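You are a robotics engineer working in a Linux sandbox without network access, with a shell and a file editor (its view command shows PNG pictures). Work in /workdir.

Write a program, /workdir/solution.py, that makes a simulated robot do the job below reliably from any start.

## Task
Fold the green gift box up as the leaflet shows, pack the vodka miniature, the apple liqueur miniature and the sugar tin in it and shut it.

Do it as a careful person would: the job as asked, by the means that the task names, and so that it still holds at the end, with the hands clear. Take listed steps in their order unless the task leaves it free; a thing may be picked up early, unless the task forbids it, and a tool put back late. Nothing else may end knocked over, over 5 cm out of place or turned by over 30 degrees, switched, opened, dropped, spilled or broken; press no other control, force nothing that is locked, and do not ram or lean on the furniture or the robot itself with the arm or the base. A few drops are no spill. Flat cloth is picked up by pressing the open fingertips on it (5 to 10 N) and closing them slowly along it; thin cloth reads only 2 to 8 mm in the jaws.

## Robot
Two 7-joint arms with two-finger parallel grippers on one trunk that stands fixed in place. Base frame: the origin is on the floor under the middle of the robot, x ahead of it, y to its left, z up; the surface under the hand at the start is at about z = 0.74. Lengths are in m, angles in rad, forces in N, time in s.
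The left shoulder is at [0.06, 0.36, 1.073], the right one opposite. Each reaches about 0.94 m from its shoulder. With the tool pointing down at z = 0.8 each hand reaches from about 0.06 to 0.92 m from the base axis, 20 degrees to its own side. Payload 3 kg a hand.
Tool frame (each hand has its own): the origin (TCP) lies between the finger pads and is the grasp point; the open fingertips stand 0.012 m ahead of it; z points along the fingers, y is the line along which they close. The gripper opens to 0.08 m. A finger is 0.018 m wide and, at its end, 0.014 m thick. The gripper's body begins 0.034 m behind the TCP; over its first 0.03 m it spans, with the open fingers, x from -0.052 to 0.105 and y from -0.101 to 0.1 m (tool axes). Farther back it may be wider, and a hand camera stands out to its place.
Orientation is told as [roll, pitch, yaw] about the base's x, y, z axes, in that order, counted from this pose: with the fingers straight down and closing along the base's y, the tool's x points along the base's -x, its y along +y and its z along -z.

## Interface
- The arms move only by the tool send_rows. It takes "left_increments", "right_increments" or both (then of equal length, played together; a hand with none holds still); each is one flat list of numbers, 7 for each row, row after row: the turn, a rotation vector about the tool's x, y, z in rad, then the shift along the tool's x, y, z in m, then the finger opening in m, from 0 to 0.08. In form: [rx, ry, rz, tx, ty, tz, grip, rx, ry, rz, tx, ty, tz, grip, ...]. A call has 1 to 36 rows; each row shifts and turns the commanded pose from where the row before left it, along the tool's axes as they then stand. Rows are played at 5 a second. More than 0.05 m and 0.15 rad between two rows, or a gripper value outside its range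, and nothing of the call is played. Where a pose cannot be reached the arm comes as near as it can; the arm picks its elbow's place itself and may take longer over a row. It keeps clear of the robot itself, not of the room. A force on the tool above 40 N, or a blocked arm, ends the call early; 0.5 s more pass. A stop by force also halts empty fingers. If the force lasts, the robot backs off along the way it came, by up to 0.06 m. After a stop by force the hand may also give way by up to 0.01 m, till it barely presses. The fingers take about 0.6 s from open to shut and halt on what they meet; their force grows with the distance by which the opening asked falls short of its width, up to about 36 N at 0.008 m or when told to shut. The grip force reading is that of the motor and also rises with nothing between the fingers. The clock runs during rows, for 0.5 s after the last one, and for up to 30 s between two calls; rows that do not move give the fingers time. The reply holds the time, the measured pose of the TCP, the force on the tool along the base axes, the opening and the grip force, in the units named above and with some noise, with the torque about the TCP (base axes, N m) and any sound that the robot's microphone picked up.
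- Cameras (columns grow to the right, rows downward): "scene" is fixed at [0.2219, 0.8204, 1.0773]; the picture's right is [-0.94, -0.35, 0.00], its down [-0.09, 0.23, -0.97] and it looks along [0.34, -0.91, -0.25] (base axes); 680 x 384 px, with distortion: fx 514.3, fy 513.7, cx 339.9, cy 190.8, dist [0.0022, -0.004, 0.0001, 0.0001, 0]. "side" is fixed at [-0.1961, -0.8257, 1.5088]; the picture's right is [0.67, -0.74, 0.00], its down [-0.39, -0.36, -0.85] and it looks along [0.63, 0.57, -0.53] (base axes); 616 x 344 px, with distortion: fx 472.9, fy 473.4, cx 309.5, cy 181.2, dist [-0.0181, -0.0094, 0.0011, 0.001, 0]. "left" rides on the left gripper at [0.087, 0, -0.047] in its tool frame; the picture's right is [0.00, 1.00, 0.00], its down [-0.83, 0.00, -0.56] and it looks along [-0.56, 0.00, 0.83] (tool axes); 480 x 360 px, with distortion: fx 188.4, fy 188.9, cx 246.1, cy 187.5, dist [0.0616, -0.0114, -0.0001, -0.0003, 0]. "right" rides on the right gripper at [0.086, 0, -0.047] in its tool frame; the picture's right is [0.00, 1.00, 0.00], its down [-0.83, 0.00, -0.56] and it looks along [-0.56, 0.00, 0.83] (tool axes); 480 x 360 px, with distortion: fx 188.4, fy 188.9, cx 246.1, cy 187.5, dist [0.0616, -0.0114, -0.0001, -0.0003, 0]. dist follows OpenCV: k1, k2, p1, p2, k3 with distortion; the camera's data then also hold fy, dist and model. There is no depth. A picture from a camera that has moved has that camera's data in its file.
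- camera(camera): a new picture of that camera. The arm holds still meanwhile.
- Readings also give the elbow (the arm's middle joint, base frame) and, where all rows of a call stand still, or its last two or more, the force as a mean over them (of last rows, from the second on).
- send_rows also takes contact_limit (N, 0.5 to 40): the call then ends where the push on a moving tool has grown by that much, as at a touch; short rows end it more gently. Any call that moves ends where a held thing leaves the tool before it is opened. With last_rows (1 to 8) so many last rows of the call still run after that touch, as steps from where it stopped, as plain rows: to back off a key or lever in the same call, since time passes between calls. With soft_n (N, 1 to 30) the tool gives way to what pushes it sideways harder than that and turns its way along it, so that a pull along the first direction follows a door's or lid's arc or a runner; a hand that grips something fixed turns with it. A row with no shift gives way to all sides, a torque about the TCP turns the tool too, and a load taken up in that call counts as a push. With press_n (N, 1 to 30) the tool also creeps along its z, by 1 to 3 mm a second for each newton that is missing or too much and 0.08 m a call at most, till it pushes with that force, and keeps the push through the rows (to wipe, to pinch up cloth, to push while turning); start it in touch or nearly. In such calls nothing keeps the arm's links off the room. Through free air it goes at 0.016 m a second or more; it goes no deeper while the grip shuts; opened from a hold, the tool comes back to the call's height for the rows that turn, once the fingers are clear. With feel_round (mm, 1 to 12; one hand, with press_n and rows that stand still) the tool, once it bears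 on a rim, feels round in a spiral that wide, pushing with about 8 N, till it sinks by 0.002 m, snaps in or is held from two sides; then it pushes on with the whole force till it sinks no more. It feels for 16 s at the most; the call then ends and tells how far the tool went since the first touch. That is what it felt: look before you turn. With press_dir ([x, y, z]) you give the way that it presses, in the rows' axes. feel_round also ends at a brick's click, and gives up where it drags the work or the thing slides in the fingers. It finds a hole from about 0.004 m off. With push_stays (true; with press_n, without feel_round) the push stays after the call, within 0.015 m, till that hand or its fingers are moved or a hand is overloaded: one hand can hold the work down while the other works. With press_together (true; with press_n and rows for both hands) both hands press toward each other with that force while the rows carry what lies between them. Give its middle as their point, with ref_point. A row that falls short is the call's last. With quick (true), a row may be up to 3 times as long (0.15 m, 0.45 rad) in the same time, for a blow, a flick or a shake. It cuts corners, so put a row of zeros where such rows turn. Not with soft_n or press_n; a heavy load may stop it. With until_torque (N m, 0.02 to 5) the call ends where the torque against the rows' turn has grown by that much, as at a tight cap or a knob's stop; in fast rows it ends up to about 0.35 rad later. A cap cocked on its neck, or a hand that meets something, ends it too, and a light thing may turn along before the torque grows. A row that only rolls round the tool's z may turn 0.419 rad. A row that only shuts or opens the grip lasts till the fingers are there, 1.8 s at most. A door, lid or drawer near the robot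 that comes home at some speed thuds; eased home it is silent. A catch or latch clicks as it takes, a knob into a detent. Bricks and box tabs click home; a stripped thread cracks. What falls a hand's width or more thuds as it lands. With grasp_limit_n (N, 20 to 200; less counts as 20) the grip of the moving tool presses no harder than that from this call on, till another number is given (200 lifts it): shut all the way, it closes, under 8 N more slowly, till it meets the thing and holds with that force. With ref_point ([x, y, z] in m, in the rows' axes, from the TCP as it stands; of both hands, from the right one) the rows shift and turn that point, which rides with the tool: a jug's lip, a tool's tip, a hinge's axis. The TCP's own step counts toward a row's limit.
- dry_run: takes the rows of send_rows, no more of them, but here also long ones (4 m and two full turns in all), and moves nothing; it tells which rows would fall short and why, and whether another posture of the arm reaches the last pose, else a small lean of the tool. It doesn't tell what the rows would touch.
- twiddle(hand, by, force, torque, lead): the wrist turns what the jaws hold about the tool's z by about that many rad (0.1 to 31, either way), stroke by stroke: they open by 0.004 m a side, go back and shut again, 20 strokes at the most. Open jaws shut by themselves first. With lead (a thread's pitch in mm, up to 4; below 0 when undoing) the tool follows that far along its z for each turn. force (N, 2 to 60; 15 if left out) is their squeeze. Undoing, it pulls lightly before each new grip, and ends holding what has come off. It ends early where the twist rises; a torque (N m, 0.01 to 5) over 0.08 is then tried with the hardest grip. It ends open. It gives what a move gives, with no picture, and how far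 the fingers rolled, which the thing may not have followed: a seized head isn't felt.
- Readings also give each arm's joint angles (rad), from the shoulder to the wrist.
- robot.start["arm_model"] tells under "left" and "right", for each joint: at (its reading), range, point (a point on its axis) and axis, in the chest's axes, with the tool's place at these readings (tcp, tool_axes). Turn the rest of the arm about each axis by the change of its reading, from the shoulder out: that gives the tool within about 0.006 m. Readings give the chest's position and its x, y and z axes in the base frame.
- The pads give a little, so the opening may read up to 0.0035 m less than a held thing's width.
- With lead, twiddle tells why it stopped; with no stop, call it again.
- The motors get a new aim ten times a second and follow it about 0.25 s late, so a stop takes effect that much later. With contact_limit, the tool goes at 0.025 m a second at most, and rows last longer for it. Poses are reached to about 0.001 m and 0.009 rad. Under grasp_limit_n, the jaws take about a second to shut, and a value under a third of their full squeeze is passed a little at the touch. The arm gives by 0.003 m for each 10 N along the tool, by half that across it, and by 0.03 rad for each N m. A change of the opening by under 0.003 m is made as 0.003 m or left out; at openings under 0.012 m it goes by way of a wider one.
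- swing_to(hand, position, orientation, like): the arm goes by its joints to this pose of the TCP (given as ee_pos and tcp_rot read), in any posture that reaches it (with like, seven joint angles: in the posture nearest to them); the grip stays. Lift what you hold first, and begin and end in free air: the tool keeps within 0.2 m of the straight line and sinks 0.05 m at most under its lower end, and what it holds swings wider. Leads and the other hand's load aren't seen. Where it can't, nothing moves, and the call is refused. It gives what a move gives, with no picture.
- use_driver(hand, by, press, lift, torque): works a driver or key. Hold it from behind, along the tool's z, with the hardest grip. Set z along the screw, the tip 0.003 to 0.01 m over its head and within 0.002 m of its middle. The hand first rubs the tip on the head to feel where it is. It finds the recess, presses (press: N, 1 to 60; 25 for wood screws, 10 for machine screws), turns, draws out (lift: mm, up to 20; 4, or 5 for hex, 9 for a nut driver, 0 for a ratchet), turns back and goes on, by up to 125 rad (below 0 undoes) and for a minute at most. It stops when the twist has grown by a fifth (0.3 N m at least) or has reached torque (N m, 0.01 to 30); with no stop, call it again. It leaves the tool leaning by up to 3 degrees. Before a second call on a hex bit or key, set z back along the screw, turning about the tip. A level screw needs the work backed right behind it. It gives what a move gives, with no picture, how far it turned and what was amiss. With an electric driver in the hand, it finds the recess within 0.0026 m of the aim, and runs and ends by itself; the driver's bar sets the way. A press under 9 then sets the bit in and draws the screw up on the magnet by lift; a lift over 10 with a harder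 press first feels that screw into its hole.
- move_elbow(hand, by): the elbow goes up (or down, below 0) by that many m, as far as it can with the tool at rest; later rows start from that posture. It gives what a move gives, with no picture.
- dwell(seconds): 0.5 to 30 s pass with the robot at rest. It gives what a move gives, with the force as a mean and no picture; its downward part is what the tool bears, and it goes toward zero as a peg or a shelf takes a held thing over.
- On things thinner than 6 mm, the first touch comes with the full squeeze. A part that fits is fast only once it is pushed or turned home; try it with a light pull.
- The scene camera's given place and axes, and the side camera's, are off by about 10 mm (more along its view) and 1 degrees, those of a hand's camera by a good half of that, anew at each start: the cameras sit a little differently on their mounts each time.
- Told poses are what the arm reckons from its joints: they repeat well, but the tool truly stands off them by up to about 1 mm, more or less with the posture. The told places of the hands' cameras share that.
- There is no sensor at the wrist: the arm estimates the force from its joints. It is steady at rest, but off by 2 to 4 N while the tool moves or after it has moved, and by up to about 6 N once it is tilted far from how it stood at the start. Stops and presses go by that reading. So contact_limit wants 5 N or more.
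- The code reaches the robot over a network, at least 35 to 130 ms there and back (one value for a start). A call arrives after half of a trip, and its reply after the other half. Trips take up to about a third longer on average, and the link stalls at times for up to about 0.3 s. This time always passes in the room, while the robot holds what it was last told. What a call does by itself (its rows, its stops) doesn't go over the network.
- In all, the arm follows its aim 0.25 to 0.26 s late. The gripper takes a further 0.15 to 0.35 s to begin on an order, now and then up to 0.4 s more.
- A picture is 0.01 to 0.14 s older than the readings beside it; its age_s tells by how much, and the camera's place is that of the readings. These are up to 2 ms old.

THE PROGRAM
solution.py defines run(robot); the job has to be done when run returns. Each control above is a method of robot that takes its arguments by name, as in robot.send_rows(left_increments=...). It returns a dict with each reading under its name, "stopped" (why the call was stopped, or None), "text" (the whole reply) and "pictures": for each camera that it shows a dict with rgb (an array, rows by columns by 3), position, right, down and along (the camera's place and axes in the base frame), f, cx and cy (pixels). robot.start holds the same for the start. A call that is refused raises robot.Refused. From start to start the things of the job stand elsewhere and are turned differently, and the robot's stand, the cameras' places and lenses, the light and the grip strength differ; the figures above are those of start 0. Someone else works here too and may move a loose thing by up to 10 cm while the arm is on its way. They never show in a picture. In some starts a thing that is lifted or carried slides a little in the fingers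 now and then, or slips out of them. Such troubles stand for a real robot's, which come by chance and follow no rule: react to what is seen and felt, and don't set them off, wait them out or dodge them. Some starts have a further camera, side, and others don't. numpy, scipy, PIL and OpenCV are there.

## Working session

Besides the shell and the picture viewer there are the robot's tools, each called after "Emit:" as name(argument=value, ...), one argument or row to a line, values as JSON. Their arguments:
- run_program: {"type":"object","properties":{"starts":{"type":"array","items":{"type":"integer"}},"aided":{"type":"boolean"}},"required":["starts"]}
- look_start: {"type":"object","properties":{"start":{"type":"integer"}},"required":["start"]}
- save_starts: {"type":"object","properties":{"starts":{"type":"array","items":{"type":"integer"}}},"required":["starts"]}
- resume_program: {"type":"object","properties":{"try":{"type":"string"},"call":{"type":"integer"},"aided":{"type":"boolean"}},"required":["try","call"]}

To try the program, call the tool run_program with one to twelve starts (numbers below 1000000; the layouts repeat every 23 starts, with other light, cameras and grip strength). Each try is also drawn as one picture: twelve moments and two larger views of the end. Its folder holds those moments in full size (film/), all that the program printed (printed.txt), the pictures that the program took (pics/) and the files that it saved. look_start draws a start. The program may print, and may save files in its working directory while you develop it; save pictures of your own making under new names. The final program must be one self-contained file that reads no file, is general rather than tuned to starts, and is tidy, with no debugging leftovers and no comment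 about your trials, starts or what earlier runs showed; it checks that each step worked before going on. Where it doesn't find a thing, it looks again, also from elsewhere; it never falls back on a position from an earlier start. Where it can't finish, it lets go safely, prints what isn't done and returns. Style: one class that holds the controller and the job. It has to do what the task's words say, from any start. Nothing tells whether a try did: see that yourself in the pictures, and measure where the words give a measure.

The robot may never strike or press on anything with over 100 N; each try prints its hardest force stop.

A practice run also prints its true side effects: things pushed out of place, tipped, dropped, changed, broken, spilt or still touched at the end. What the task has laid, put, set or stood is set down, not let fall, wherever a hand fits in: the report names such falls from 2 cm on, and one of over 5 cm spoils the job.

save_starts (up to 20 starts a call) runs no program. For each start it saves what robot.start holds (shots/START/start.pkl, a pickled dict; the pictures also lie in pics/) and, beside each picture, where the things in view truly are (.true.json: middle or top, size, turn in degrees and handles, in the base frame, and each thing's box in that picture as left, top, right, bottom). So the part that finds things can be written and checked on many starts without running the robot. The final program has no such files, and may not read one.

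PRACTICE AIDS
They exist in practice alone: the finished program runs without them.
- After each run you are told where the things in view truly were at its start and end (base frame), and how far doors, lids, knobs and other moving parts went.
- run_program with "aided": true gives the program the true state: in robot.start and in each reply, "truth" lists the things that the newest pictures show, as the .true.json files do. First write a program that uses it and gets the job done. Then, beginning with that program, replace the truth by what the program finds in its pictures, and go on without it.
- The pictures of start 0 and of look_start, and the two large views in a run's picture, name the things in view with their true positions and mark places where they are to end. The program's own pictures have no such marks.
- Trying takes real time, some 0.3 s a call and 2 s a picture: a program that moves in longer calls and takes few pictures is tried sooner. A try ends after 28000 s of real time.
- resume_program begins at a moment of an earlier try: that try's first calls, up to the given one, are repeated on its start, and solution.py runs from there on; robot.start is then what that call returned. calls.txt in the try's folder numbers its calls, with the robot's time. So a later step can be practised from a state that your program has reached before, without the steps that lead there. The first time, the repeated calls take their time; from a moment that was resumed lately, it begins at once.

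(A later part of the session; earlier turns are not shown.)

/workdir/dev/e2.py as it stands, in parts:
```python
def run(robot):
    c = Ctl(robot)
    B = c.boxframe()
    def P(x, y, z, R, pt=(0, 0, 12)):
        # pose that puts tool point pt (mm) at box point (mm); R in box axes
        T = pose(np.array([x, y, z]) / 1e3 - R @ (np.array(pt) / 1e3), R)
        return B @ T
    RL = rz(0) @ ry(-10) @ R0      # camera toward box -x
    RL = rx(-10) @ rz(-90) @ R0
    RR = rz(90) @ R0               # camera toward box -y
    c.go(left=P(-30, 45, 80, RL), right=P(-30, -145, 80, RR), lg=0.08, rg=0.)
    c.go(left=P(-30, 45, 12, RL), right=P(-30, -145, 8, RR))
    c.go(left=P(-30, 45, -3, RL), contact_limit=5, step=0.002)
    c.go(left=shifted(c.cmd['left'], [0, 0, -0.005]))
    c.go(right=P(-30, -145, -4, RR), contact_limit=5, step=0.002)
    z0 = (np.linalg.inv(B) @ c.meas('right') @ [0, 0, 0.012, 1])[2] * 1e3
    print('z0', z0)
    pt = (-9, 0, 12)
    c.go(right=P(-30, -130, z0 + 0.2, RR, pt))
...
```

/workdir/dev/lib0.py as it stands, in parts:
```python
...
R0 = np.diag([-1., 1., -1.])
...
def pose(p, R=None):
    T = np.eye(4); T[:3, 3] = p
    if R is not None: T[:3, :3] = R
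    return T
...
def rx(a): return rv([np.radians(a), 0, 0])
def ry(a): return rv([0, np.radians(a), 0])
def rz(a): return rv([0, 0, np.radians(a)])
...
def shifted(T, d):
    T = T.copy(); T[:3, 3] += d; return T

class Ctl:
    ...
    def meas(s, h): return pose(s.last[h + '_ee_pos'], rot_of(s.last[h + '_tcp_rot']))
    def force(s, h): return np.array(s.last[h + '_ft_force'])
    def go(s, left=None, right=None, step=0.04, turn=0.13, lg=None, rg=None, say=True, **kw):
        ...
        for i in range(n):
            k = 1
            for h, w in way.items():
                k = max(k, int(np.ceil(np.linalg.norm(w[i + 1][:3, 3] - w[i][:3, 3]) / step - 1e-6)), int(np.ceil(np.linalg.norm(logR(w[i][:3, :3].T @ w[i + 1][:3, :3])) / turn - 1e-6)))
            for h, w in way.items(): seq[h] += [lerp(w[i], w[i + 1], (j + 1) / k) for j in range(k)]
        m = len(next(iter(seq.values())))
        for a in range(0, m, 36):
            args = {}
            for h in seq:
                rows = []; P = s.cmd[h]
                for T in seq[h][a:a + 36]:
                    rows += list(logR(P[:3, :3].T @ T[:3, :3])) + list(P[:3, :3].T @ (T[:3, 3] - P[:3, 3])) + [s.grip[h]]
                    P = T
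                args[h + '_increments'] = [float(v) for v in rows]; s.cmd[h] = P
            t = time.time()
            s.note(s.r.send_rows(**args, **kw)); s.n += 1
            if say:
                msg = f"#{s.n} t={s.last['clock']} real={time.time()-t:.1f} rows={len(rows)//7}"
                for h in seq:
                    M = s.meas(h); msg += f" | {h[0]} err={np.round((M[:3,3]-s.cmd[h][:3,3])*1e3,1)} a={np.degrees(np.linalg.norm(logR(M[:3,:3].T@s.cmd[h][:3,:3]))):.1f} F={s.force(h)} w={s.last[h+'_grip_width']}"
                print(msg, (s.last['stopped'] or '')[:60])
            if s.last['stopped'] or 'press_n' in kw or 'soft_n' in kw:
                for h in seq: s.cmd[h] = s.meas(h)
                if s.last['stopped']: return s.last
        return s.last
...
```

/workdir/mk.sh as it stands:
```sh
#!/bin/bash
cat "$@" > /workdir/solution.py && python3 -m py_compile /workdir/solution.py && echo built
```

Emit:
run_program(
  starts=[22],
  aided=true,
)

```text
start 22: the program ran to its end; ended at 45 s after 25 calls; force stops 0; side effects: gift box is still touched; picture: runs/005_start22/film.png
truly, at the start (base frame, m): green gift box middle [0.477, 0.067, 0.741], turned -93.0 degrees; vodka miniature middle [0.439, -0.247, 0.75], turned -108.0 degrees; green gift box inside top [0.481, 0.067, 0.743], turned -93.0 degrees; apple liqueur miniature middle [0.673, -0.192, 0.75], turned 126.0 degrees; sugar tin middle [0.775, 0.191, 0.749], turned -144.0 degrees; green gift box left lid wing middle [0.669, 0.171, 0.741], turned to 0.0 degrees (shut 90.0, open 0.0); green gift box left back ear middle [0.576, 0.189, 0.741], turned to 0.0 degrees (shut 90.0, open 0.0); green gift box lid middle [0.661, 0.056, 0.741], turned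 to -0.0 degrees (shut 90.0, open 0.0); green gift box back wall middle [0.57, 0.061, 0.741], turned to -0.0 degrees (shut 90.0, open 0.0); green gift box right inner wall middle [0.465, -0.137, 0.741], turned to 0.0 degrees (shut 90.0, open 0.0); green gift box left outer wall middle [0.485, 0.202, 0.741], turned to 0.0 degrees (shut 90.0, open 0.0); green gift box left wall top middle [0.487, 0.236, 0.741], turned to 0.0 degrees (shut 90.0, open 0.0); green gift box right back ear middle [0.561, -0.066, 0.741], turned to 0.0 degrees (shut 90.0, open 0.0); green gift box left inner wall middle [0.489, 0.271, 0.741], turned to 0.0 degrees (shut 90.0, open 0.0); green gift box right wall top middle [0.467, -0.103, 0.741], turned to 0.0 degrees (shut 90.0, open 0.0); green gift box tuck flap middle [0.749, 0.051, 0.741], turned to -0.0 degrees (shut 90.0, open 0.0)
truly, at the end (base frame, m): green gift box middle [0.482, 0.066, 0.741], turned -92.0 degrees; vodka miniature middle [0.439, -0.247, 0.75], turned -108.0 degrees; green gift box inside top [0.486, 0.066, 0.743], turned -92.0 degrees; apple liqueur miniature middle [0.673, -0.192, 0.75], turned 126.0 degrees; sugar tin middle [0.775, 0.191, 0.749], turned -144.0 degrees; green gift box left outer wall middle [0.488, 0.201, 0.742], turned to 0.0 degrees (shut 90.0, open 0.0); green gift box left back ear middle [0.579, 0.19, 0.742], turned to 0.0 degrees (shut 90.0, open 0.0); green gift box right front ear middle [0.385, -0.057, 0.742], turned to 0.0 degrees (shut 90.0, open 0.0); green gift box front wall middle [0.39, 0.07, 0.742], turned to 0.0 degrees (shut 90.0, open 0.0); green gift box left wall top middle [0.49, 0.236, 0.742], turned to -0.0 degrees (shut 90.0, open 0.0); green gift box back wall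 middle [0.575, 0.062, 0.741], turned to -0.0 degrees (shut 90.0, open 0.0); green gift box left inner wall middle [0.491, 0.27, 0.742], turned to -0.0 degrees (shut 90.0, open 0.0); green gift box left front ear middle [0.396, 0.197, 0.742], turned to 0.0 degrees (shut 90.0, open 0.0); green gift box left lid wing middle [0.672, 0.174, 0.742], turned to 0.0 degrees (shut 90.0, open 0.0); green gift box right outer wall middle [0.477, -0.069, 0.742], turned to 0.0 degrees (shut 90.0, open 0.0); green gift box lid middle [0.667, 0.059, 0.741], turned to 0.0 degrees (shut 90.0, open 0.0)
truly, parts that move: green gift box left lid wing turns from 90 (shut) to 0 (open) degrees: 0 at the start, 0 to 0 on the way, 0 at the end; green gift box left back ear turns from 90 (shut) to 0 (open) degrees: 0 at the start, 0 to 0 on the way, 0 at the end; green gift box lid turns from 90 (shut) to 0 (open) degrees: -0 at the start, -0 to -0 on the way, 0 at the end; green gift box back wall turns from 90 (shut) to 0 (open) degrees: -0 at the start, -0 to -0 on the way, -0 at the end; green gift box right inner wall turns from 90 (shut) to 0 (open) degrees: 0 at the start, 0 to 0 on the way, 0 at the end; green gift box left outer wall turns from 90 (shut) to 0 (open) degrees: 0 at the start, 0 to 0 on the way, 0 at the end; green gift box left wall top turns from 90 (shut) to 0 (open) degrees: 0 at the start, 0 to 0 on the way, -0 at the end; green gift box right back ear turns from 90 (shut) to 0 (open) degrees: 0 at the start, 0 to 0 on the way, 0 at the end
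#1 t=3.3 real=2.8 rows=13 | l err=[-0.2  0.5  0.5] a=0.2 F=[ 0.3  0.  -0.2] w=0.0 | r err=[-0.5  0.4 -0.4] a=0.3 F=[-1.9 -0.8  0.4] w=0.0 
#2 t=4.3 real=0.8 rows=2 | l err=[-0.3 -0.6  0.5] a=0.2 F=[-0.1 -0.4 -0.7] w=0.0 | r err=[-0.3  0.4 -0.5] a=0.3 F=[-0.8 -0.5  0.7] w=0.0 
#3 t=6.0 real=2.4 rows=8 | l err=[-0.1 -0.3  7.5] a=0.2 F=[-0.4 -0.5  0.8] w=0.0 stopped in row 6 (left hand): the force on the tool changed by as much as was asked; the commanded pose now lies on the row's line, as far along as the tool got
#4 t=7.0 real=2.7 rows=1 | l err=[0.1 0.  4.8] a=0.3 F=[-3.8  2.1 12.5] w=0.0 
#5 t=8.9 real=4.6 rows=6 | r err=[-0.3  0.2  4.2] a=0.3 F=[-2.2 -0.3  1.4] w=0.0 stopped in row 6 (right hand): the force on the tool changed by as much as was asked; the commanded pose now lies on the row's line, as far along as the tool got
z0 0.2001079996761003
#6 t=9.7 real=2.3 rows=1 | r err=[ 0.1 -0.  -0. ] a=0.3 F=[-1.5  0.3 -1.2] w=0.0 
#7 t=12.2 real=8.4 rows=10 | r err=[0.3 0.4 0.1] a=0.3 F=[-1.1 -0.2  0.5] w=0.0 
y0 -119.72937228305129
#8 t=13.4 real=3.2 rows=3 | r err=[ 0.3 -0.5 -0. ] a=0.3 F=[-0.5 -1.   0.6] w=0.0 
#9 t=15.9 real=6.0 rows=10 | r err=[ 0.1 -0.5  0.2] a=0.3 F=[0.7 1.2 0.5] w=0.0 
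10 t=15.9 [0.481, 0.066, 0.741] -92.0 0 {}
#11 t=18.6 real=6.0 rows=10 | r err=[ 0.2  0.1 -0.1] a=0.3 F=[-0.4  0.5  0.5] w=0.0 
30 t=18.6 [0.482, 0.066, 0.741] -92.0 0 {}
#13 t=20.6 real=5.4 rows=7 | r err=[ 0.6  0.2 -0.2] a=0.3 F=[-0.5  1.  -0.1] w=0.0 
45 t=20.6 [0.482, 0.066, 0.741] -92.0 0 {}
#15 t=21.4 real=2.5 rows=1 | r err=[ 1.  -0.2 -0.1] a=0.4 F=[-0.4  0.7 -0.1] w=0.0 
released t=21.4 [0.482, 0.066, 0.742] -92.0 0 {}
5 s t=21.4 [0.482, 0.066, 0.741] -92.0 0 {}
#18 t=28.1 real=2.7 rows=2 | r err=[ 0.6 -0.1  0.3] a=0.4 F=[ 0.4 -0.6  1.5] w=0.0 
#19 t=33.5 real=10.3 rows=24 | r err=[ 0.1 -0.4  0.6] a=0.3 F=[-1.5  2.  -0.5] w=0.0 
90 t=33.5 [0.482, 0.066, 0.741] -92.0 0 {}
#21 t=34.5 real=2.4 rows=2 | r err=[ 0.3 -0.2  0.4] a=0.4 F=[-1.2 -0.1 -0.9] w=0.0 
released t=34.5 [0.482, 0.066, 0.742] -92.0 0 {}
10 s t=34.5 [0.482, 0.066, 0.741] -92.0 0 {}
```

```bash
cd /workdir; python3 - <<'E'
s=open('dev/e2.py').read()
s=s.replace("RL = ry(-8) @ R0\n","RL = rz(-90) @ R0\n")
s=s.replace("-80, 35","-30, 45").replace("lg=0.,","lg=0.08,").replace("P(70,","P(-30,")
s=s.replace("RL = rz(-90) @ R0\n","RL = rx(-10) @ rz(-90) @ R0\n")
open('dev/e2.py','w').write(s)
s=open('dev/lib0.py').read()
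s=s.replace("s.last['stopped'] or ''","(s.last['stopped'] or '')[:60]")
open('dev/lib0.py','w').write(s)
E
./mk.sh dev/lib0.py dev/e2.py
```

```text
built
```

Emit:
run_program(
  starts=[22],
  aided=true,
)

```text
start 22: the program ran to its end; ended at 50 s after 26 calls; force stops 0; side effects: none; picture: runs/006_start22/film.png
truly, at the start (base frame, m): green gift box middle [0.477, 0.067, 0.741], turned -93.0 degrees; vodka miniature middle [0.439, -0.247, 0.75], turned -108.0 degrees; green gift box inside top [0.481, 0.067, 0.743], turned -93.0 degrees; apple liqueur miniature middle [0.673, -0.192, 0.75], turned 126.0 degrees; sugar tin middle [0.775, 0.191, 0.749], turned -144.0 degrees; green gift box left lid wing middle [0.669, 0.171, 0.741], turned to 0.0 degrees (shut 90.0, open 0.0); green gift box left back ear middle [0.576, 0.189, 0.741], turned to 0.0 degrees (shut 90.0, open 0.0); green gift box lid middle [0.661, 0.056, 0.741], turned to -0.0 degrees (shut 90.0, open 0.0); green gift box back wall middle [0.57, 0.061, 0.741], turned to -0.0 degrees (shut 90.0, open 0.0); green gift box right inner wall middle [0.465, -0.137, 0.741], turned to 0.0 degrees (shut 90.0, open 0.0); green gift box left outer wall middle [0.485, 0.202, 0.741], turned to 0.0 degrees (shut 90.0, open 0.0); green gift box left wall top middle [0.487, 0.236, 0.741], turned to 0.0 degrees (shut 90.0, open 0.0); green gift box right back ear middle [0.561, -0.066, 0.741], turned to 0.0 degrees (shut 90.0, open 0.0); green gift box left inner wall middle [0.489, 0.271, 0.741], turned to 0.0 degrees (shut 90.0, open 0.0); green gift box right wall top middle [0.467, -0.103, 0.741], turned to 0.0 degrees (shut 90.0, open 0.0); green gift box tuck flap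 middle [0.749, 0.051, 0.741], turned to -0.0 degrees (shut 90.0, open 0.0)
truly, at the end (base frame, m): green gift box middle [0.477, 0.067, 0.741], turned -93.0 degrees; vodka miniature middle [0.439, -0.247, 0.75], turned -108.0 degrees; green gift box inside top [0.481, 0.067, 0.743], turned -93.0 degrees; apple liqueur miniature middle [0.673, -0.192, 0.75], turned 126.0 degrees; sugar tin middle [0.775, 0.191, 0.749], turned -144.0 degrees; green gift box left back ear middle [0.576, 0.189, 0.741], turned to 0.0 degrees (shut 90.0, open 0.0); green gift box back wall middle [0.57, 0.061, 0.741], turned to -0.0 degrees (shut 90.0, open 0.0); green gift box right front ear middle [0.378, -0.055, 0.741], turned to -0.0 degrees (shut 90.0, open 0.0); green gift box left outer wall middle [0.485, 0.202, 0.741], turned to 0.0 degrees (shut 90.0, open 0.0); green gift box left lid wing middle [0.669, 0.171, 0.741], turned to 0.0 degrees (shut 90.0, open 0.0); green gift box front wall middle [0.385, 0.072, 0.741], turned to 0.0 degrees (shut 90.0, open 0.0); green gift box lid middle [0.661, 0.056, 0.741], turned to -0.0 degrees (shut 90.0, open 0.0); green gift box left wall top middle [0.487, 0.236, 0.741], turned to 0.0 degrees (shut 90.0, open 0.0); green gift box right outer wall middle [0.469, -0.068, 0.741], turned to 0.0 degrees (shut 90.0, open 0.0); green gift box left inner wall middle [0.489, 0.271, 0.741], turned to 0.0 degrees (shut 90.0, open 0.0); green gift box right wall top middle [0.467, -0.103, 0.741], turned to 0.0 degrees (shut 90.0, open 0.0)
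truly, parts that move: green gift box left lid wing turns from 90 (shut) to 0 (open) degrees: 0 at the start, 0 to 0 on the way, 0 at the end; green gift box left back ear turns from 90 (shut) to 0 (open) degrees: 0 at the start, 0 to 0 on the way, 0 at the end; green gift box lid turns from 90 (shut) to 0 (open) degrees: -0 at the start, -0 to -0 on the way, -0 at the end; green gift box back wall turns from 90 (shut) to 0 (open) degrees: -0 at the start, -0 to -0 on the way, -0 at the end; green gift box right inner wall turns from 90 (shut) to 0 (open) degrees: 0 at the start, 0 to 0 on the way, 0 at the end; green gift box left outer wall turns from 90 (shut) to 0 (open) degrees: 0 at the start, 0 to 0 on the way, 0 at the end; green gift box left wall top turns from 90 (shut) to 0 (open) degrees: 0 at the start, 0 to 0 on the way, 0 at the end; green gift box right back ear turns from 90 (shut) to 0 (open) degrees: 0 at the start, 0 to 0 on the way, 0 at the end
#1 t=3.6 real=4.5 rows=24 | l err=[42.7 37.9 73.5] a=70.9 F=[ 0.5  0.3 -0.8] w=0.0802 | r err=[  96.3 -127.6   74.1] a=1.6 F=[-1.2 -0.2 -0.6] w=0.0 
#2 t=4.4 real=0.7 rows=2 | l err=[ 42.5  37.6 137.6] a=71.0 F=[-0.1 -0.1 -0.7] w=0.0802 | r err=[  95.7 -126.5  110.4] a=1.2 F=[-0.4  0.7  0.7] w=0.0 
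#3 t=6.5 real=2.3 rows=8 | l err=[ 41.8  36.1 137.8] a=70.9 F=[-0.1  0.1  0.2] w=0.0802 
#4 t=7.3 real=1.3 rows=1 | l err=[ 41.7  36.  142.8] a=70.9 F=[-0.1  0.   0.2] w=0.0802 
#5 t=9.1 real=1.8 rows=6 | r err=[  96.9 -127.7  110.2] a=1.2 F=[-0.9 -0.3  0. ] w=0.0 
z0 106.20011999967208
#6 t=9.8 real=0.8 rows=3 | r err=[  90.7 -127.1    6.6] a=1.2 F=[-1.4  0.6 -0.5] w=0.0 
#7 t=12.4 real=2.3 rows=10 | r err=[  80.8 -126.6    6.5] a=1.2 F=[-1.3  0.7 -0.6] w=0.0 
y0 -31.91107949007049
#8 t=13.2 real=1.2 rows=5 | r err=[  -8.1 -121.4    6.5] a=1.2 F=[-1.3  0.6 -0.6] w=0.0 
#9 t=15.7 real=2.7 rows=10 | r err=[  -8.1 -120.9    6.2] a=1.2 F=[-0.7  1.6 -0.2] w=0.0 
10 t=15.7 [0.477, 0.067, 0.741] -93.0 0 {}
#11 t=18.4 real=2.8 rows=10 | r err=[  -8.  -121.5    6.2] a=1.2 F=[1.5 0.3 0.1] w=0.0 
30 t=18.4 [0.477, 0.067, 0.741] -93.0 0 {}
#13 t=20.4 real=1.9 rows=7 | r err=[  -7.8 -121.8    7. ] a=1.2 F=[1.1 1.3 1.4] w=0.0 
45 t=20.4 [0.477, 0.067, 0.741] -93.0 0 {}
#15 t=21.2 real=0.9 rows=1 | r err=[  -8.6 -121.9    6. ] a=1.2 F=[-0.2 -1.2  0. ] w=0.0 
released t=21.2 [0.477, 0.067, 0.741] -93.0 0 {}
5 s t=21.2 [0.477, 0.067, 0.741] -93.0 0 {}
#18 t=28.3 real=1.5 rows=4 | r err=[  -9.4 -123.8    5.9] a=1.2 F=[ 0.9  1.3 -0.4] w=0.0 
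#19 t=36.1 real=7.4 rows=36 | r err=[  -7.1 -122.6    6. ] a=1.2 F=[-1.5  0.4 -0.7] w=0.0 
#20 t=38.2 real=2.7 rows=8 | r err=[  -6.9 -121.9    5.8] a=1.2 F=[0.2 2.2 0.7] w=0.0 
90 t=38.2 [0.477, 0.067, 0.741] -93.0 0 {}
#22 t=39.3 real=0.8 rows=2 | r err=[  -7.5 -123.6    5.5] a=1.1 F=[0.9 2.8 0. ] w=0.0 
released t=39.3 [0.477, 0.067, 0.741] -93.0 0 {}
10 s t=39.3 [0.477, 0.067, 0.741] -93.0 0 {}
```

```bash
cd /workdir; python3 - <<'E'
s=open('dev/lib0.py').read()
s=s.replace("            if s.last['stopped'] or 'press_n'","            for h in seq:\n                if not s.last['stopped'] and 'press_n' not in kw and np.linalg.norm(s.meas(h)[:3,3]-s.cmd[h][:3,3])>0.014:\n                    print(s.last['text']); raise SystemExit('short')\n            if s.last['stopped'] or 'press_n'")
open('dev/lib0.py','w').write(s)
s=open('dev/e2.py').read()
s=s.replace("    c.go(left=P(-30, 45, 80, RL), right","    c.go(left=P(-130, 45, 180, R0), right=P(200, -145, 180, RR), lg=0.08, rg=0.)\n    c.go(left=P(-30, 45, 80, RL))\n    c.go(left=P(-30, 45, 80, RL), right")
s=s.replace("RR = rz(90) @ R0 ","RR = rx(5) @ rz(90) @ R0 ")
open('dev/e2.py','w').write(s)
E
./mk.sh dev/lib0.py dev/e2.py; grep -n "RL =\|RR =" dev/e2.py
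```

```text
built
8:    RL = rz(0) @ ry(-10) @ R0      # camera toward box -x
9:    RL = rx(-10) @ rz(-90) @ R0
10:    RR = rx(5) @ rz(90) @ R0               # camera toward box -y
```

Emit:
run_program(
  starts=[22],
  aided=true,
)

```text
start 22: the program crashed; ended at 36 s after 22 calls; force stops 3, the hardest at 121 N; side effects: gift box is still touched; picture: runs/007_start22/film.png
truly, at the start (base frame, m): green gift box middle [0.477, 0.067, 0.741], turned -93.0 degrees; vodka miniature middle [0.439, -0.247, 0.75], turned -108.0 degrees; green gift box inside top [0.481, 0.067, 0.743], turned -93.0 degrees; apple liqueur miniature middle [0.673, -0.192, 0.75], turned 126.0 degrees; sugar tin middle [0.775, 0.191, 0.749], turned -144.0 degrees; green gift box left lid wing middle [0.669, 0.171, 0.741], turned to 0.0 degrees (shut 90.0, open 0.0); green gift box left back ear middle [0.576, 0.189, 0.741], turned to 0.0 degrees (shut 90.0, open 0.0); green gift box lid middle [0.661, 0.056, 0.741], turned to -0.0 degrees (shut 90.0, open 0.0); green gift box back wall middle [0.57, 0.061, 0.741], turned to -0.0 degrees (shut 90.0, open 0.0); green gift box right inner wall middle [0.465, -0.137, 0.741], turned to 0.0 degrees (shut 90.0, open 0.0); green gift box left outer wall middle [0.485, 0.202, 0.741], turned to 0.0 degrees (shut 90.0, open 0.0); green gift box left wall top middle [0.487, 0.236, 0.741], turned to 0.0 degrees (shut 90.0, open 0.0); green gift box right back ear middle [0.561, -0.066, 0.741], turned to 0.0 degrees (shut 90.0, open 0.0); green gift box left inner wall middle [0.489, 0.271, 0.741], turned to 0.0 degrees (shut 90.0, open 0.0); green gift box right wall top middle [0.467, -0.103, 0.741], turned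 to 0.0 degrees (shut 90.0, open 0.0); green gift box tuck flap middle [0.749, 0.051, 0.741], turned to -0.0 degrees (shut 90.0, open 0.0)
truly, at the end (base frame, m): green gift box middle [0.485, 0.066, 0.742], turned -93.0 degrees; vodka miniature middle [0.439, -0.247, 0.75], turned -108.0 degrees; green gift box inside top [0.489, 0.066, 0.743], turned -93.0 degrees; apple liqueur miniature middle [0.673, -0.192, 0.75], turned 126.0 degrees; sugar tin middle [0.775, 0.191, 0.749], turned -144.0 degrees; green gift box front wall middle [0.393, 0.072, 0.742], turned to 0.0 degrees (shut 90.0, open 0.0); green gift box back wall middle [0.578, 0.061, 0.741], turned to -0.0 degrees (shut 90.0, open 0.0); green gift box left front ear middle [0.401, 0.199, 0.742], turned to 0.0 degrees (shut 90.0, open 0.0); green gift box left back ear middle [0.584, 0.188, 0.742], turned to 0.0 degrees (shut 90.0, open 0.0); green gift box left outer wall middle [0.493, 0.201, 0.742], turned to 0.0 degrees (shut 90.0, open 0.0); green gift box left wall top middle [0.495, 0.236, 0.742], turned to -0.0 degrees (shut 90.0, open 0.0); green gift box lid middle [0.669, 0.056, 0.742], turned to 0.0 degrees (shut 90.0, open 0.0); green gift box right front ear middle [0.386, -0.056, 0.742], turned to 0.0 degrees (shut 90.0, open 0.0); green gift box right back ear middle [0.569, -0.066, 0.742], turned to 0.0 degrees (shut 90.0, open 0.0); green gift box left lid wing middle [0.677, 0.171, 0.742], turned to 0.0 degrees (shut 90.0, open 0.0); green gift box right outer wall middle [0.477, -0.068, 0.742], turned to 0.0 degrees (shut 90.0, open 0.0)
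truly, parts that move: green gift box left lid wing turns from 90 (shut) to 0 (open) degrees: 0 at the start, 0 to 0 on the way, 0 at the end; green gift box left back ear turns from 90 (shut) to 0 (open) degrees: 0 at the start, 0 to 0 on the way, 0 at the end; green gift box lid turns from 90 (shut) to 0 (open) degrees: -0 at the start, -0 to -0 on the way, 0 at the end; green gift box back wall turns from 90 (shut) to 0 (open) degrees: -0 at the start, -0 to -0 on the way, -0 at the end; green gift box right inner wall turns from 90 (shut) to 0 (open) degrees: 0 at the start, 0 to 0 on the way, 0 at the end; green gift box left outer wall turns from 90 (shut) to 0 (open) degrees: 0 at the start, 0 to 0 on the way, 0 at the end; green gift box left wall top turns from 90 (shut) to 0 (open) degrees: 0 at the start, 0 to 0 on the way, -0 at the end; green gift box right back ear turns from 90 (shut) to 0 (open) degrees: 0 at the start, 0 to 0 on the way, 0 at the end
a=0.2 F=[ 0.  -0.7 -0.2] w=0.0 
#5 t=11.0 real=2.2 rows=8 | l err=[-0.1  0.8  8.1] a=0.0 F=[-0.4 -0.6  0.1] w=0.0802 stopped in row 6 (left hand): the force on the tool changed 
#6 t=11.7 real=1.9 rows=1 | l err=[ 0.3 -0.2  4.7] a=0.3 F=[-4.2  1.5 11.4] w=0.0802 
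#7 t=13.4 real=3.1 rows=6 | r err=[0.2 0.  4.9] a=0.1 F=[-0.2 -0.7 -0.5] w=0.0091 stopped in row 6 (right hand): the force on the tool passed 
z0 0.9453853623457575
#8 t=14.3 real=2.1 rows=1 | r err=[-3.7  0.6  0.6] a=0.1 F=[ 0.4 -0.7 -0.9] w=0.0 stopped in row 1 (right hand): the force on the tool passed 
#9 t=17.6 real=8.9 rows=14 | r err=[0.5 0.7 0.6] a=0.1 F=[ 0.1 -0.6 -0.6] w=0.0 
y0 -119.49913326043247
#10 t=18.8 real=4.5 rows=3 | r err=[-0.3  0.6  0.6] a=0.1 F=[-0.3 -1.3 -0.7] w=0.0 
#11 t=21.4 real=7.5 rows=10 | r err=[0.1 1.2 0.9] a=0.1 F=[-1.1  0.   0.2] w=0.0 
10 t=21.4 [0.483, 0.066, 0.741] -93.0 0 {}
#13 t=24.0 real=5.2 rows=10 | r err=[0.7 0.6 1.1] a=0.1 F=[ 1.   0.9 -1.3] w=0.0 
30 t=24.0 [0.483, 0.066, 0.741] -93.0 0 {}
#15 t=26.1 real=6.2 rows=7 | r err=[-6.7  0.7 -9.3] a=0.1 F=[ 1.4  1.2 -0.9] w=0.0 
45 t=26.1 [0.483, 0.066, 0.741] -93.0 0 {}
#17 t=26.9 real=1.8 rows=1 | r err=[-6.7  1.4 -8.8] a=0.1 F=[-0.1  0.1 -1.6] w=0.0 
released t=26.9 [0.483, 0.066, 0.742] -93.0 0 {}
5 s t=26.9 [0.483, 0.066, 0.741] -93.0 0 {}
#20 t=33.8 real=2.6 rows=2 | r err=[-3.   0.8 -1.4] a=0.2 F=[-0.7  0.2 -1.1] w=0.0 stopped in row 2 (right hand): the force on the tool passed 
#21 t=36.0 real=5.3 rows=25 | r err=[-44.8   3.2 -22.6] a=0.1 F=[-0.8  0.4 -0.4] w=0.0 
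clock: 36.0
left_ee_pos: [0.5261, 0.0948, 0.7568]
left_tcp_rot: [-0.002, -0.171, 3.082]
left_ft_force: [0.7, -0.9, -0.7]
left_torque: [0.02, 0.13, -0.06]
left_grip_width: 0.0802
left_gripper_force: 0.1
left_joint angles: [0.12, 0.637, 0.36, 2.108, -0.265, 0.607, -2.538]
left_elbow: [0.305, 0.3011, 1.2809]
right_ee_pos: [0.3612, 0.1044, 0.761]
right_tcp_rot: [0.0, -0.087, -0.056]
right_ft_force: [-0.8, 0.4, -0.4]
right_torque: [-0.03, -0.17, -0.3]
right_grip_width: 0.0
right_gripper_force: 0.0
right_joint angles: [0.649, 0.614, 0.304, 2.157, -0.642, 0.415, 1.546]
right_elbow: [0.2419, -0.191, 1.2862]
right hand out of reach, approached as far as the arm can: row 8 (row 8: the arm would meet the other arm; short by 0.003 m and 0.0 rad)
right joints allow a turn about the tool's z of: [1.745, 0.0]
chest position: [-0.0001, -0.0, 1.0729]
chest axes: [[1.0, 0.0, 0.0], [0.0, 1.0, 0.0], [0.0, 0.0, 1.0]]
stops so far: 3, the hardest at 121 N
short
```

```bash
cd /workdir; head -12 runs/007_start22/printed.txt; python3 dev/tools.py last 'film/*.png' 3 600 2 8
```

```text
#1 t=3.2 real=3.6 rows=13 | l err=[ 0.3 -0.1  0. ] a=0.3 F=[1.2 0.5 0. ] w=0.0802 | r err=[-0.2 -0.5 -0.5] a=0.5 F=[-2.  -0.7  1.5] w=0.0 
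#2 t=6.3 real=3.7 rows=13 | l err=[-0.2 -0.   0.5] a=0.3 F=[-0.5  0.1 -0.6] w=0.0802 
#3 t=8.3 real=2.1 rows=7 | l err=[-0.4  0.5 -0.2] a=0.0 F=[-0.3 -0.2 -1.2] w=0.0802 | r err=[ 0.5 -0.3  0. ] a=0.3 F=[-2.  -2.  -0.2] w=0.0 
#4 t=9.3 real=0.9 rows=2 | l err=[-0.3 -0.3  0.6] a=0.2 F=[-0.2 -0.3 -0.1] w=0.0802 | r err=[0.5 0.5 0. ] a=0.2 F=[ 0.  -0.7 -0.2] w=0.0 
#5 t=11.0 real=2.2 rows=8 | l err=[-0.1  0.8  8.1] a=0.0 F=[-0.4 -0.6  0.1] w=0.0802 stopped in row 6 (left hand): the force on the tool changed 
#6 t=11.7 real=1.9 rows=1 | l err=[ 0.3 -0.2  4.7] a=0.3 F=[-4.2  1.5 11.4] w=0.0802 
#7 t=13.4 real=3.1 rows=6 | r err=[0.2 0.  4.9] a=0.1 F=[-0.2 -0.7 -0.5] w=0.0091 stopped in row 6 (right hand): the force on the tool passed 
z0 0.9453853623457575
#8 t=14.3 real=2.1 rows=1 | r err=[-3.7  0.6  0.6] a=0.1 F=[ 0.4 -0.7 -0.9] w=0.0 stopped in row 1 (right hand): the force on the tool passed 
#9 t=17.6 real=8.9 rows=14 | r err=[0.5 0.7 0.6] a=0.1 F=[ 0.1 -0.6 -0.6] w=0.0 
y0 -119.49913326043247
#10 t=18.8 real=4.5 rows=3 | r err=[-0.3  0.6  0.6] a=0.1 F=[-0.3 -1.3 -0.7] w=0.0 
/workdir/runs/007_start22 12
```

View /workdir/v/m.png

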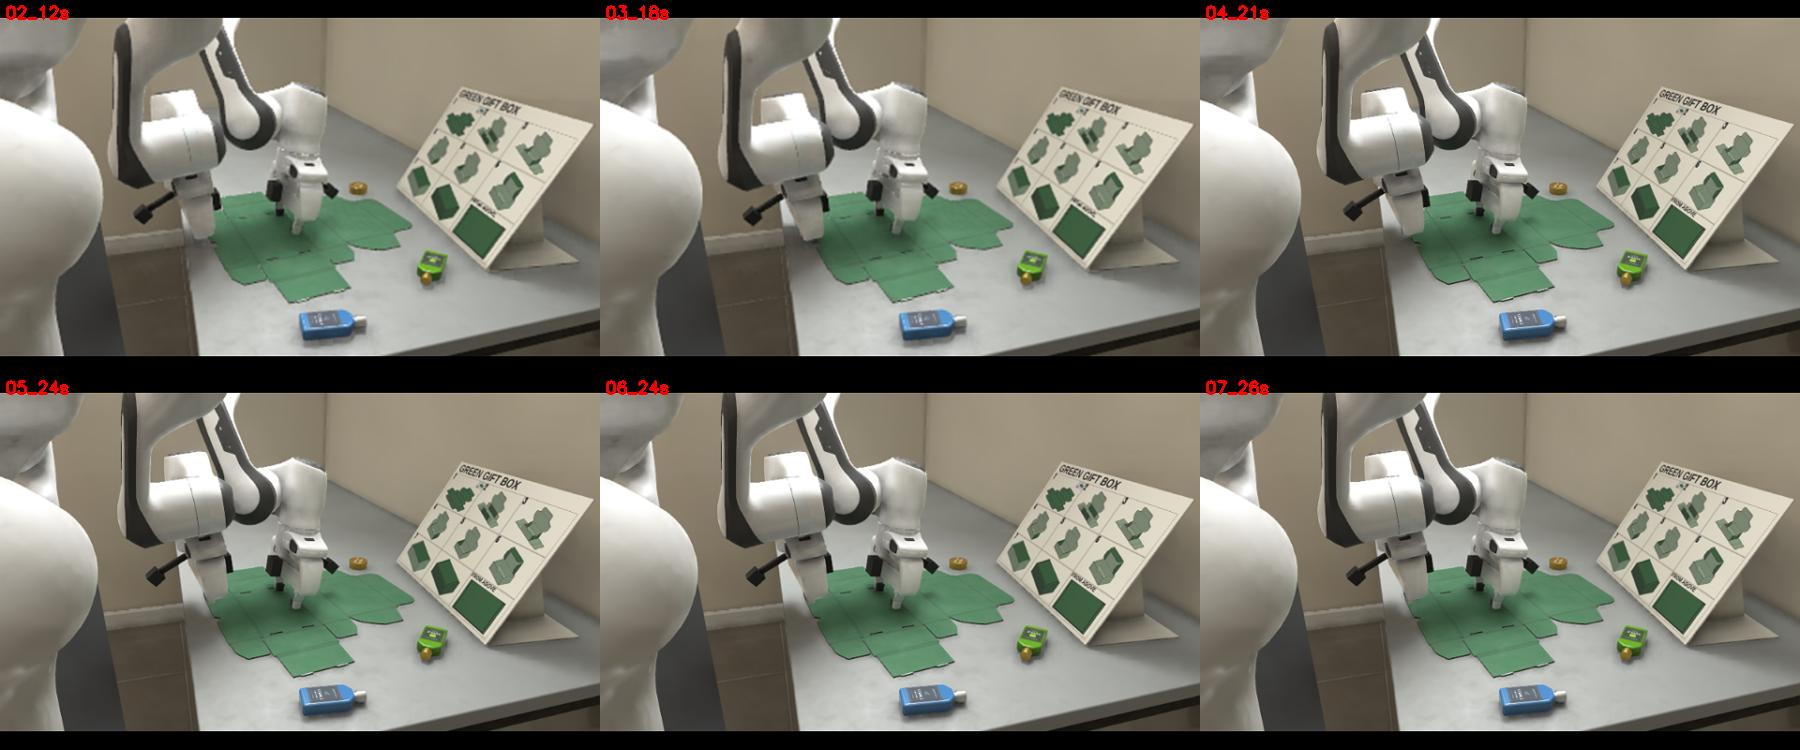

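```bash
cd /workdir; cat > dev/e3.py <<'E'
def run(robot):
    c = Ctl(robot)
    B = pose([0.477, 0.067, 0.74], rz(-93.34))
    def P(x, y, z, R, pt=(0, 0, 12)):
        return B @ pose(np.array([x, y, z]) / 1e3 - R @ (np.array(pt) / 1e3), R)
    def go(*a, **k):
        r = c.go(*a, say=False, **k)
        M = np.linalg.inv(B) @ c.meas('right')
        if 'contact_limit' in k: print('   tip', np.round((M @ [0, 0, 0.012, 1])[:3] * 1e3, 1), c.force('right'), r['right_grip_width'], r['stopped'][:150] if r['stopped'] else None, [l for l in r['text'].split('\n') if 'stops' in l or 'sound' in l])
    for g in (0.0, 0.03):
      for x, y in ((-30, -145), (70, -145)):
        for t in (5, 0, 15):
            R = rx(t) @ rz(90) @ R0
            go(right=P(x, y, 15, R), rg=g)
            go(right=[P(x, y, 8, R)] * 4)
            print(g, x, y, t, end='')
            go(right=P(x, y, -4, R), contact_limit=5, step=0.002)
            go(right=P(x, y, 15, R))
E
./mk.sh dev/lib0.py dev/e3.py
```

```text
built
```

Emit:
resume_program(
  try="007_start22",
  call=4,
  aided=false,
)

```text
start 22: the program ran to its end; ended at 68 s after 48 calls; force stops 0; side effects: none; picture: runs/008_start22/film.png
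truly, at the start (base frame, m): green gift box middle [0.477, 0.067, 0.741], turned -93.0 degrees; vodka miniature middle [0.439, -0.247, 0.75], turned -108.0 degrees; green gift box inside top [0.481, 0.067, 0.743], turned -93.0 degrees; apple liqueur miniature middle [0.673, -0.192, 0.75], turned 126.0 degrees; sugar tin middle [0.775, 0.191, 0.749], turned -144.0 degrees; green gift box left lid wing middle [0.669, 0.171, 0.741], turned to 0.0 degrees (shut 90.0, open 0.0); green gift box left back ear middle [0.576, 0.189, 0.741], turned to 0.0 degrees (shut 90.0, open 0.0); green gift box lid middle [0.661, 0.056, 0.741], turned to -0.0 degrees (shut 90.0, open 0.0); green gift box back wall middle [0.57, 0.061, 0.741], turned to -0.0 degrees (shut 90.0, open 0.0); green gift box right inner wall middle [0.465, -0.137, 0.741], turned to 0.0 degrees (shut 90.0, open 0.0); green gift box left outer wall middle [0.485, 0.202, 0.741], turned to 0.0 degrees (shut 90.0, open 0.0); green gift box left wall top middle [0.487, 0.236, 0.741], turned to 0.0 degrees (shut 90.0, open 0.0); green gift box right back ear middle [0.561, -0.066, 0.741], turned to 0.0 degrees (shut 90.0, open 0.0); green gift box left inner wall middle [0.489, 0.271, 0.741], turned to 0.0 degrees (shut 90.0, open 0.0); green gift box right wall top middle [0.467, -0.103, 0.741], turned to 0.0 degrees (shut 90.0, open 0.0); green gift box tuck flap middle [0.749, 0.051, 0.741], turned to -0.0 degrees (shut 90.0, open 0.0)
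truly, at the end (base frame, m): green gift box middle [0.477, 0.067, 0.741], turned -93.0 degrees; vodka miniature middle [0.439, -0.247, 0.75], turned -108.0 degrees; green gift box inside top [0.481, 0.067, 0.743], turned -93.0 degrees; apple liqueur miniature middle [0.673, -0.192, 0.75], turned 126.0 degrees; sugar tin middle [0.775, 0.191, 0.749], turned -144.0 degrees; green gift box back wall middle [0.57, 0.061, 0.741], turned to -0.0 degrees (shut 90.0, open 0.0); green gift box right front ear middle [0.378, -0.055, 0.741], turned to -0.0 degrees (shut 90.0, open 0.0); green gift box front wall middle [0.385, 0.072, 0.741], turned to 0.0 degrees (shut 90.0, open 0.0); green gift box left back ear middle [0.576, 0.189, 0.741], turned to 0.0 degrees (shut 90.0, open 0.0); green gift box left outer wall middle [0.485, 0.202, 0.741], turned to 0.0 degrees (shut 90.0, open 0.0); green gift box lid middle [0.661, 0.056, 0.741], turned to -0.0 degrees (shut 90.0, open 0.0); green gift box left wall top middle [0.487, 0.236, 0.741], turned to 0.0 degrees (shut 90.0, open 0.0); green gift box left lid wing middle [0.669, 0.171, 0.741], turned to 0.0 degrees (shut 90.0, open 0.0); green gift box right outer wall middle [0.469, -0.068, 0.741], turned to 0.0 degrees (shut 90.0, open 0.0); green gift box right back ear middle [0.561, -0.066, 0.741], turned to 0.0 degrees (shut 90.0, open 0.0); green gift box left front ear middle [0.393, 0.199, 0.741], turned to -0.0 degrees (shut 90.0, open 0.0)
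truly, parts that move: green gift box left lid wing turns from 90 (shut) to 0 (open) degrees: 0 at the start, 0 to 0 on the way, 0 at the end; green gift box left back ear turns from 90 (shut) to 0 (open) degrees: 0 at the start, 0 to 0 on the way, 0 at the end; green gift box lid turns from 90 (shut) to 0 (open) degrees: -0 at the start, -0 to -0 on the way, -0 at the end; green gift box back wall turns from 90 (shut) to 0 (open) degrees: -0 at the start, -0 to -0 on the way, -0 at the end; green gift box right inner wall turns from 90 (shut) to 0 (open) degrees: 0 at the start, 0 to 0 on the way, 0 at the end; green gift box left outer wall turns from 90 (shut) to 0 (open) degrees: 0 at the start, 0 to 0 on the way, 0 at the end; green gift box left wall top turns from 90 (shut) to 0 (open) degrees: 0 at the start, 0 to 0 on the way, 0 at the end; green gift box right back ear turns from 90 (shut) to 0 (open) degrees: 0 at the start, 0 to 0 on the way, 0 at the end
s was asked; the commanded pose now lies on the row's line, as far along as t []
0.0 -30 -145 0   tip [ -30.  -144.6    0.2] [-0.4  0.4 -1.1] 0.0 stopped in row 6 (right hand): the force on the tool changed by as much as was asked; the commanded pose now lies on the row's line, as far along as t []
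0.0 -30 -145 15   tip [ -30.2 -145.1    2.5] [ 1.9  0.7 -0.5] 0.0 stopped in row 6 (right hand): the force on the tool changed by as much as was asked; the commanded pose now lies on the row's line, as far along as t []
0.0 70 -145 5   tip [  70.7 -145.6    0.9] [-0.2 -0.7  2.9] 0.0 stopped in row 6 (right hand): the force on the tool changed by as much as was asked; the commanded pose now lies on the row's line, as far along as t []
0.0 70 -145 0   tip [  69.7 -145.3    0.1] [ 1.  -0.1 -0.2] 0.0 stopped in row 6 (right hand): the force on the tool changed by as much as was asked; the commanded pose now lies on the row's line, as far along as t []
0.0 70 -145 15   tip [  69.6 -144.3    2.2] [-0.4  1.6  0.1] 0.0 stopped in row 5 (right hand): the force on the tool changed by as much as was asked; the commanded pose now lies on the row's line, as far along as t []
0.03 -30 -145 5   tip [ -30.  -145.7    0.8] [ 0.6  0.6 -1.5] 0.03 stopped in row 5 (right hand): the force on the tool changed by as much as was asked; the commanded pose now lies on the row's line, as far along as t []
0.03 -30 -145 0   tip [ -30.2 -145.3    0.3] [-1.7  0.5  0.1] 0.03 stopped in row 6 (right hand): the force on the tool changed by as much as was asked; the commanded pose now lies on the row's line, as far along as t []
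0.03 -30 -145 15   tip [ -29.7 -144.2    2.5] [ 0.9 -0.5  1.8] 0.03 stopped in row 5 (right hand): the force on the tool changed by as much as was asked; the commanded pose now lies on the row's line, as far along as t []
0.03 70 -145 5   tip [  70.  -145.4    1.1] [-1.6  1.2 -1.4] 0.03 stopped in row 5 (right hand): the force on the tool changed by as much as was asked; the commanded pose now lies on the row's line, as far along as t []
0.03 70 -145 0   tip [  70.5 -145.3    0.4] [-0.2  0.2 -1.6] 0.03 stopped in row 6 (right hand): the force on the tool changed by as much as was asked; the commanded pose now lies on the row's line, as far along as t []
0.03 70 -145 15   tip [  69.4 -144.8    2.5] [ 0.4 -1.8  2.3] 0.03 stopped in row 5 (right hand): the force on the tool changed by as much as was asked; the commanded pose now lies on the row's line, as far along as t []
```

```bash
cd /workdir; python3 - <<'E'
s=open('dev/e3.py').read()
s=s.replace("r['stopped'][:150] if r['stopped'] else None,","r['stopped'][45:68] if r['stopped'] else None, c.force('left'),")
s=s.replace("    for g in (0.0, 0.03):","    go(right=shifted(c.cmd['right'], [0, 0, -0.012]), contact_limit=5, step=0.002)\n    print(c.last['text'][-500:])\n    for g in (0.0, 0.03):")
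s=s.replace("((-30, -145), (70, -145))","((-30, -145),)").replace("(5, 0, 15)","(5, 0, 15, 5, 5, 5)")
s=s.replace("            print(g, x, y, t, end='')","            if c.force('left')[2] < 5:\n                c.cmd['left'] = c.meas('left'); c.go(left=shifted(c.cmd['left'], [0, 0, -0.005]))\n            print(g, x, y, t, end='')")
open('dev/e3.py','w').write(s)
E
./mk.sh dev/lib0.py dev/e3.py
```

```text
built
```

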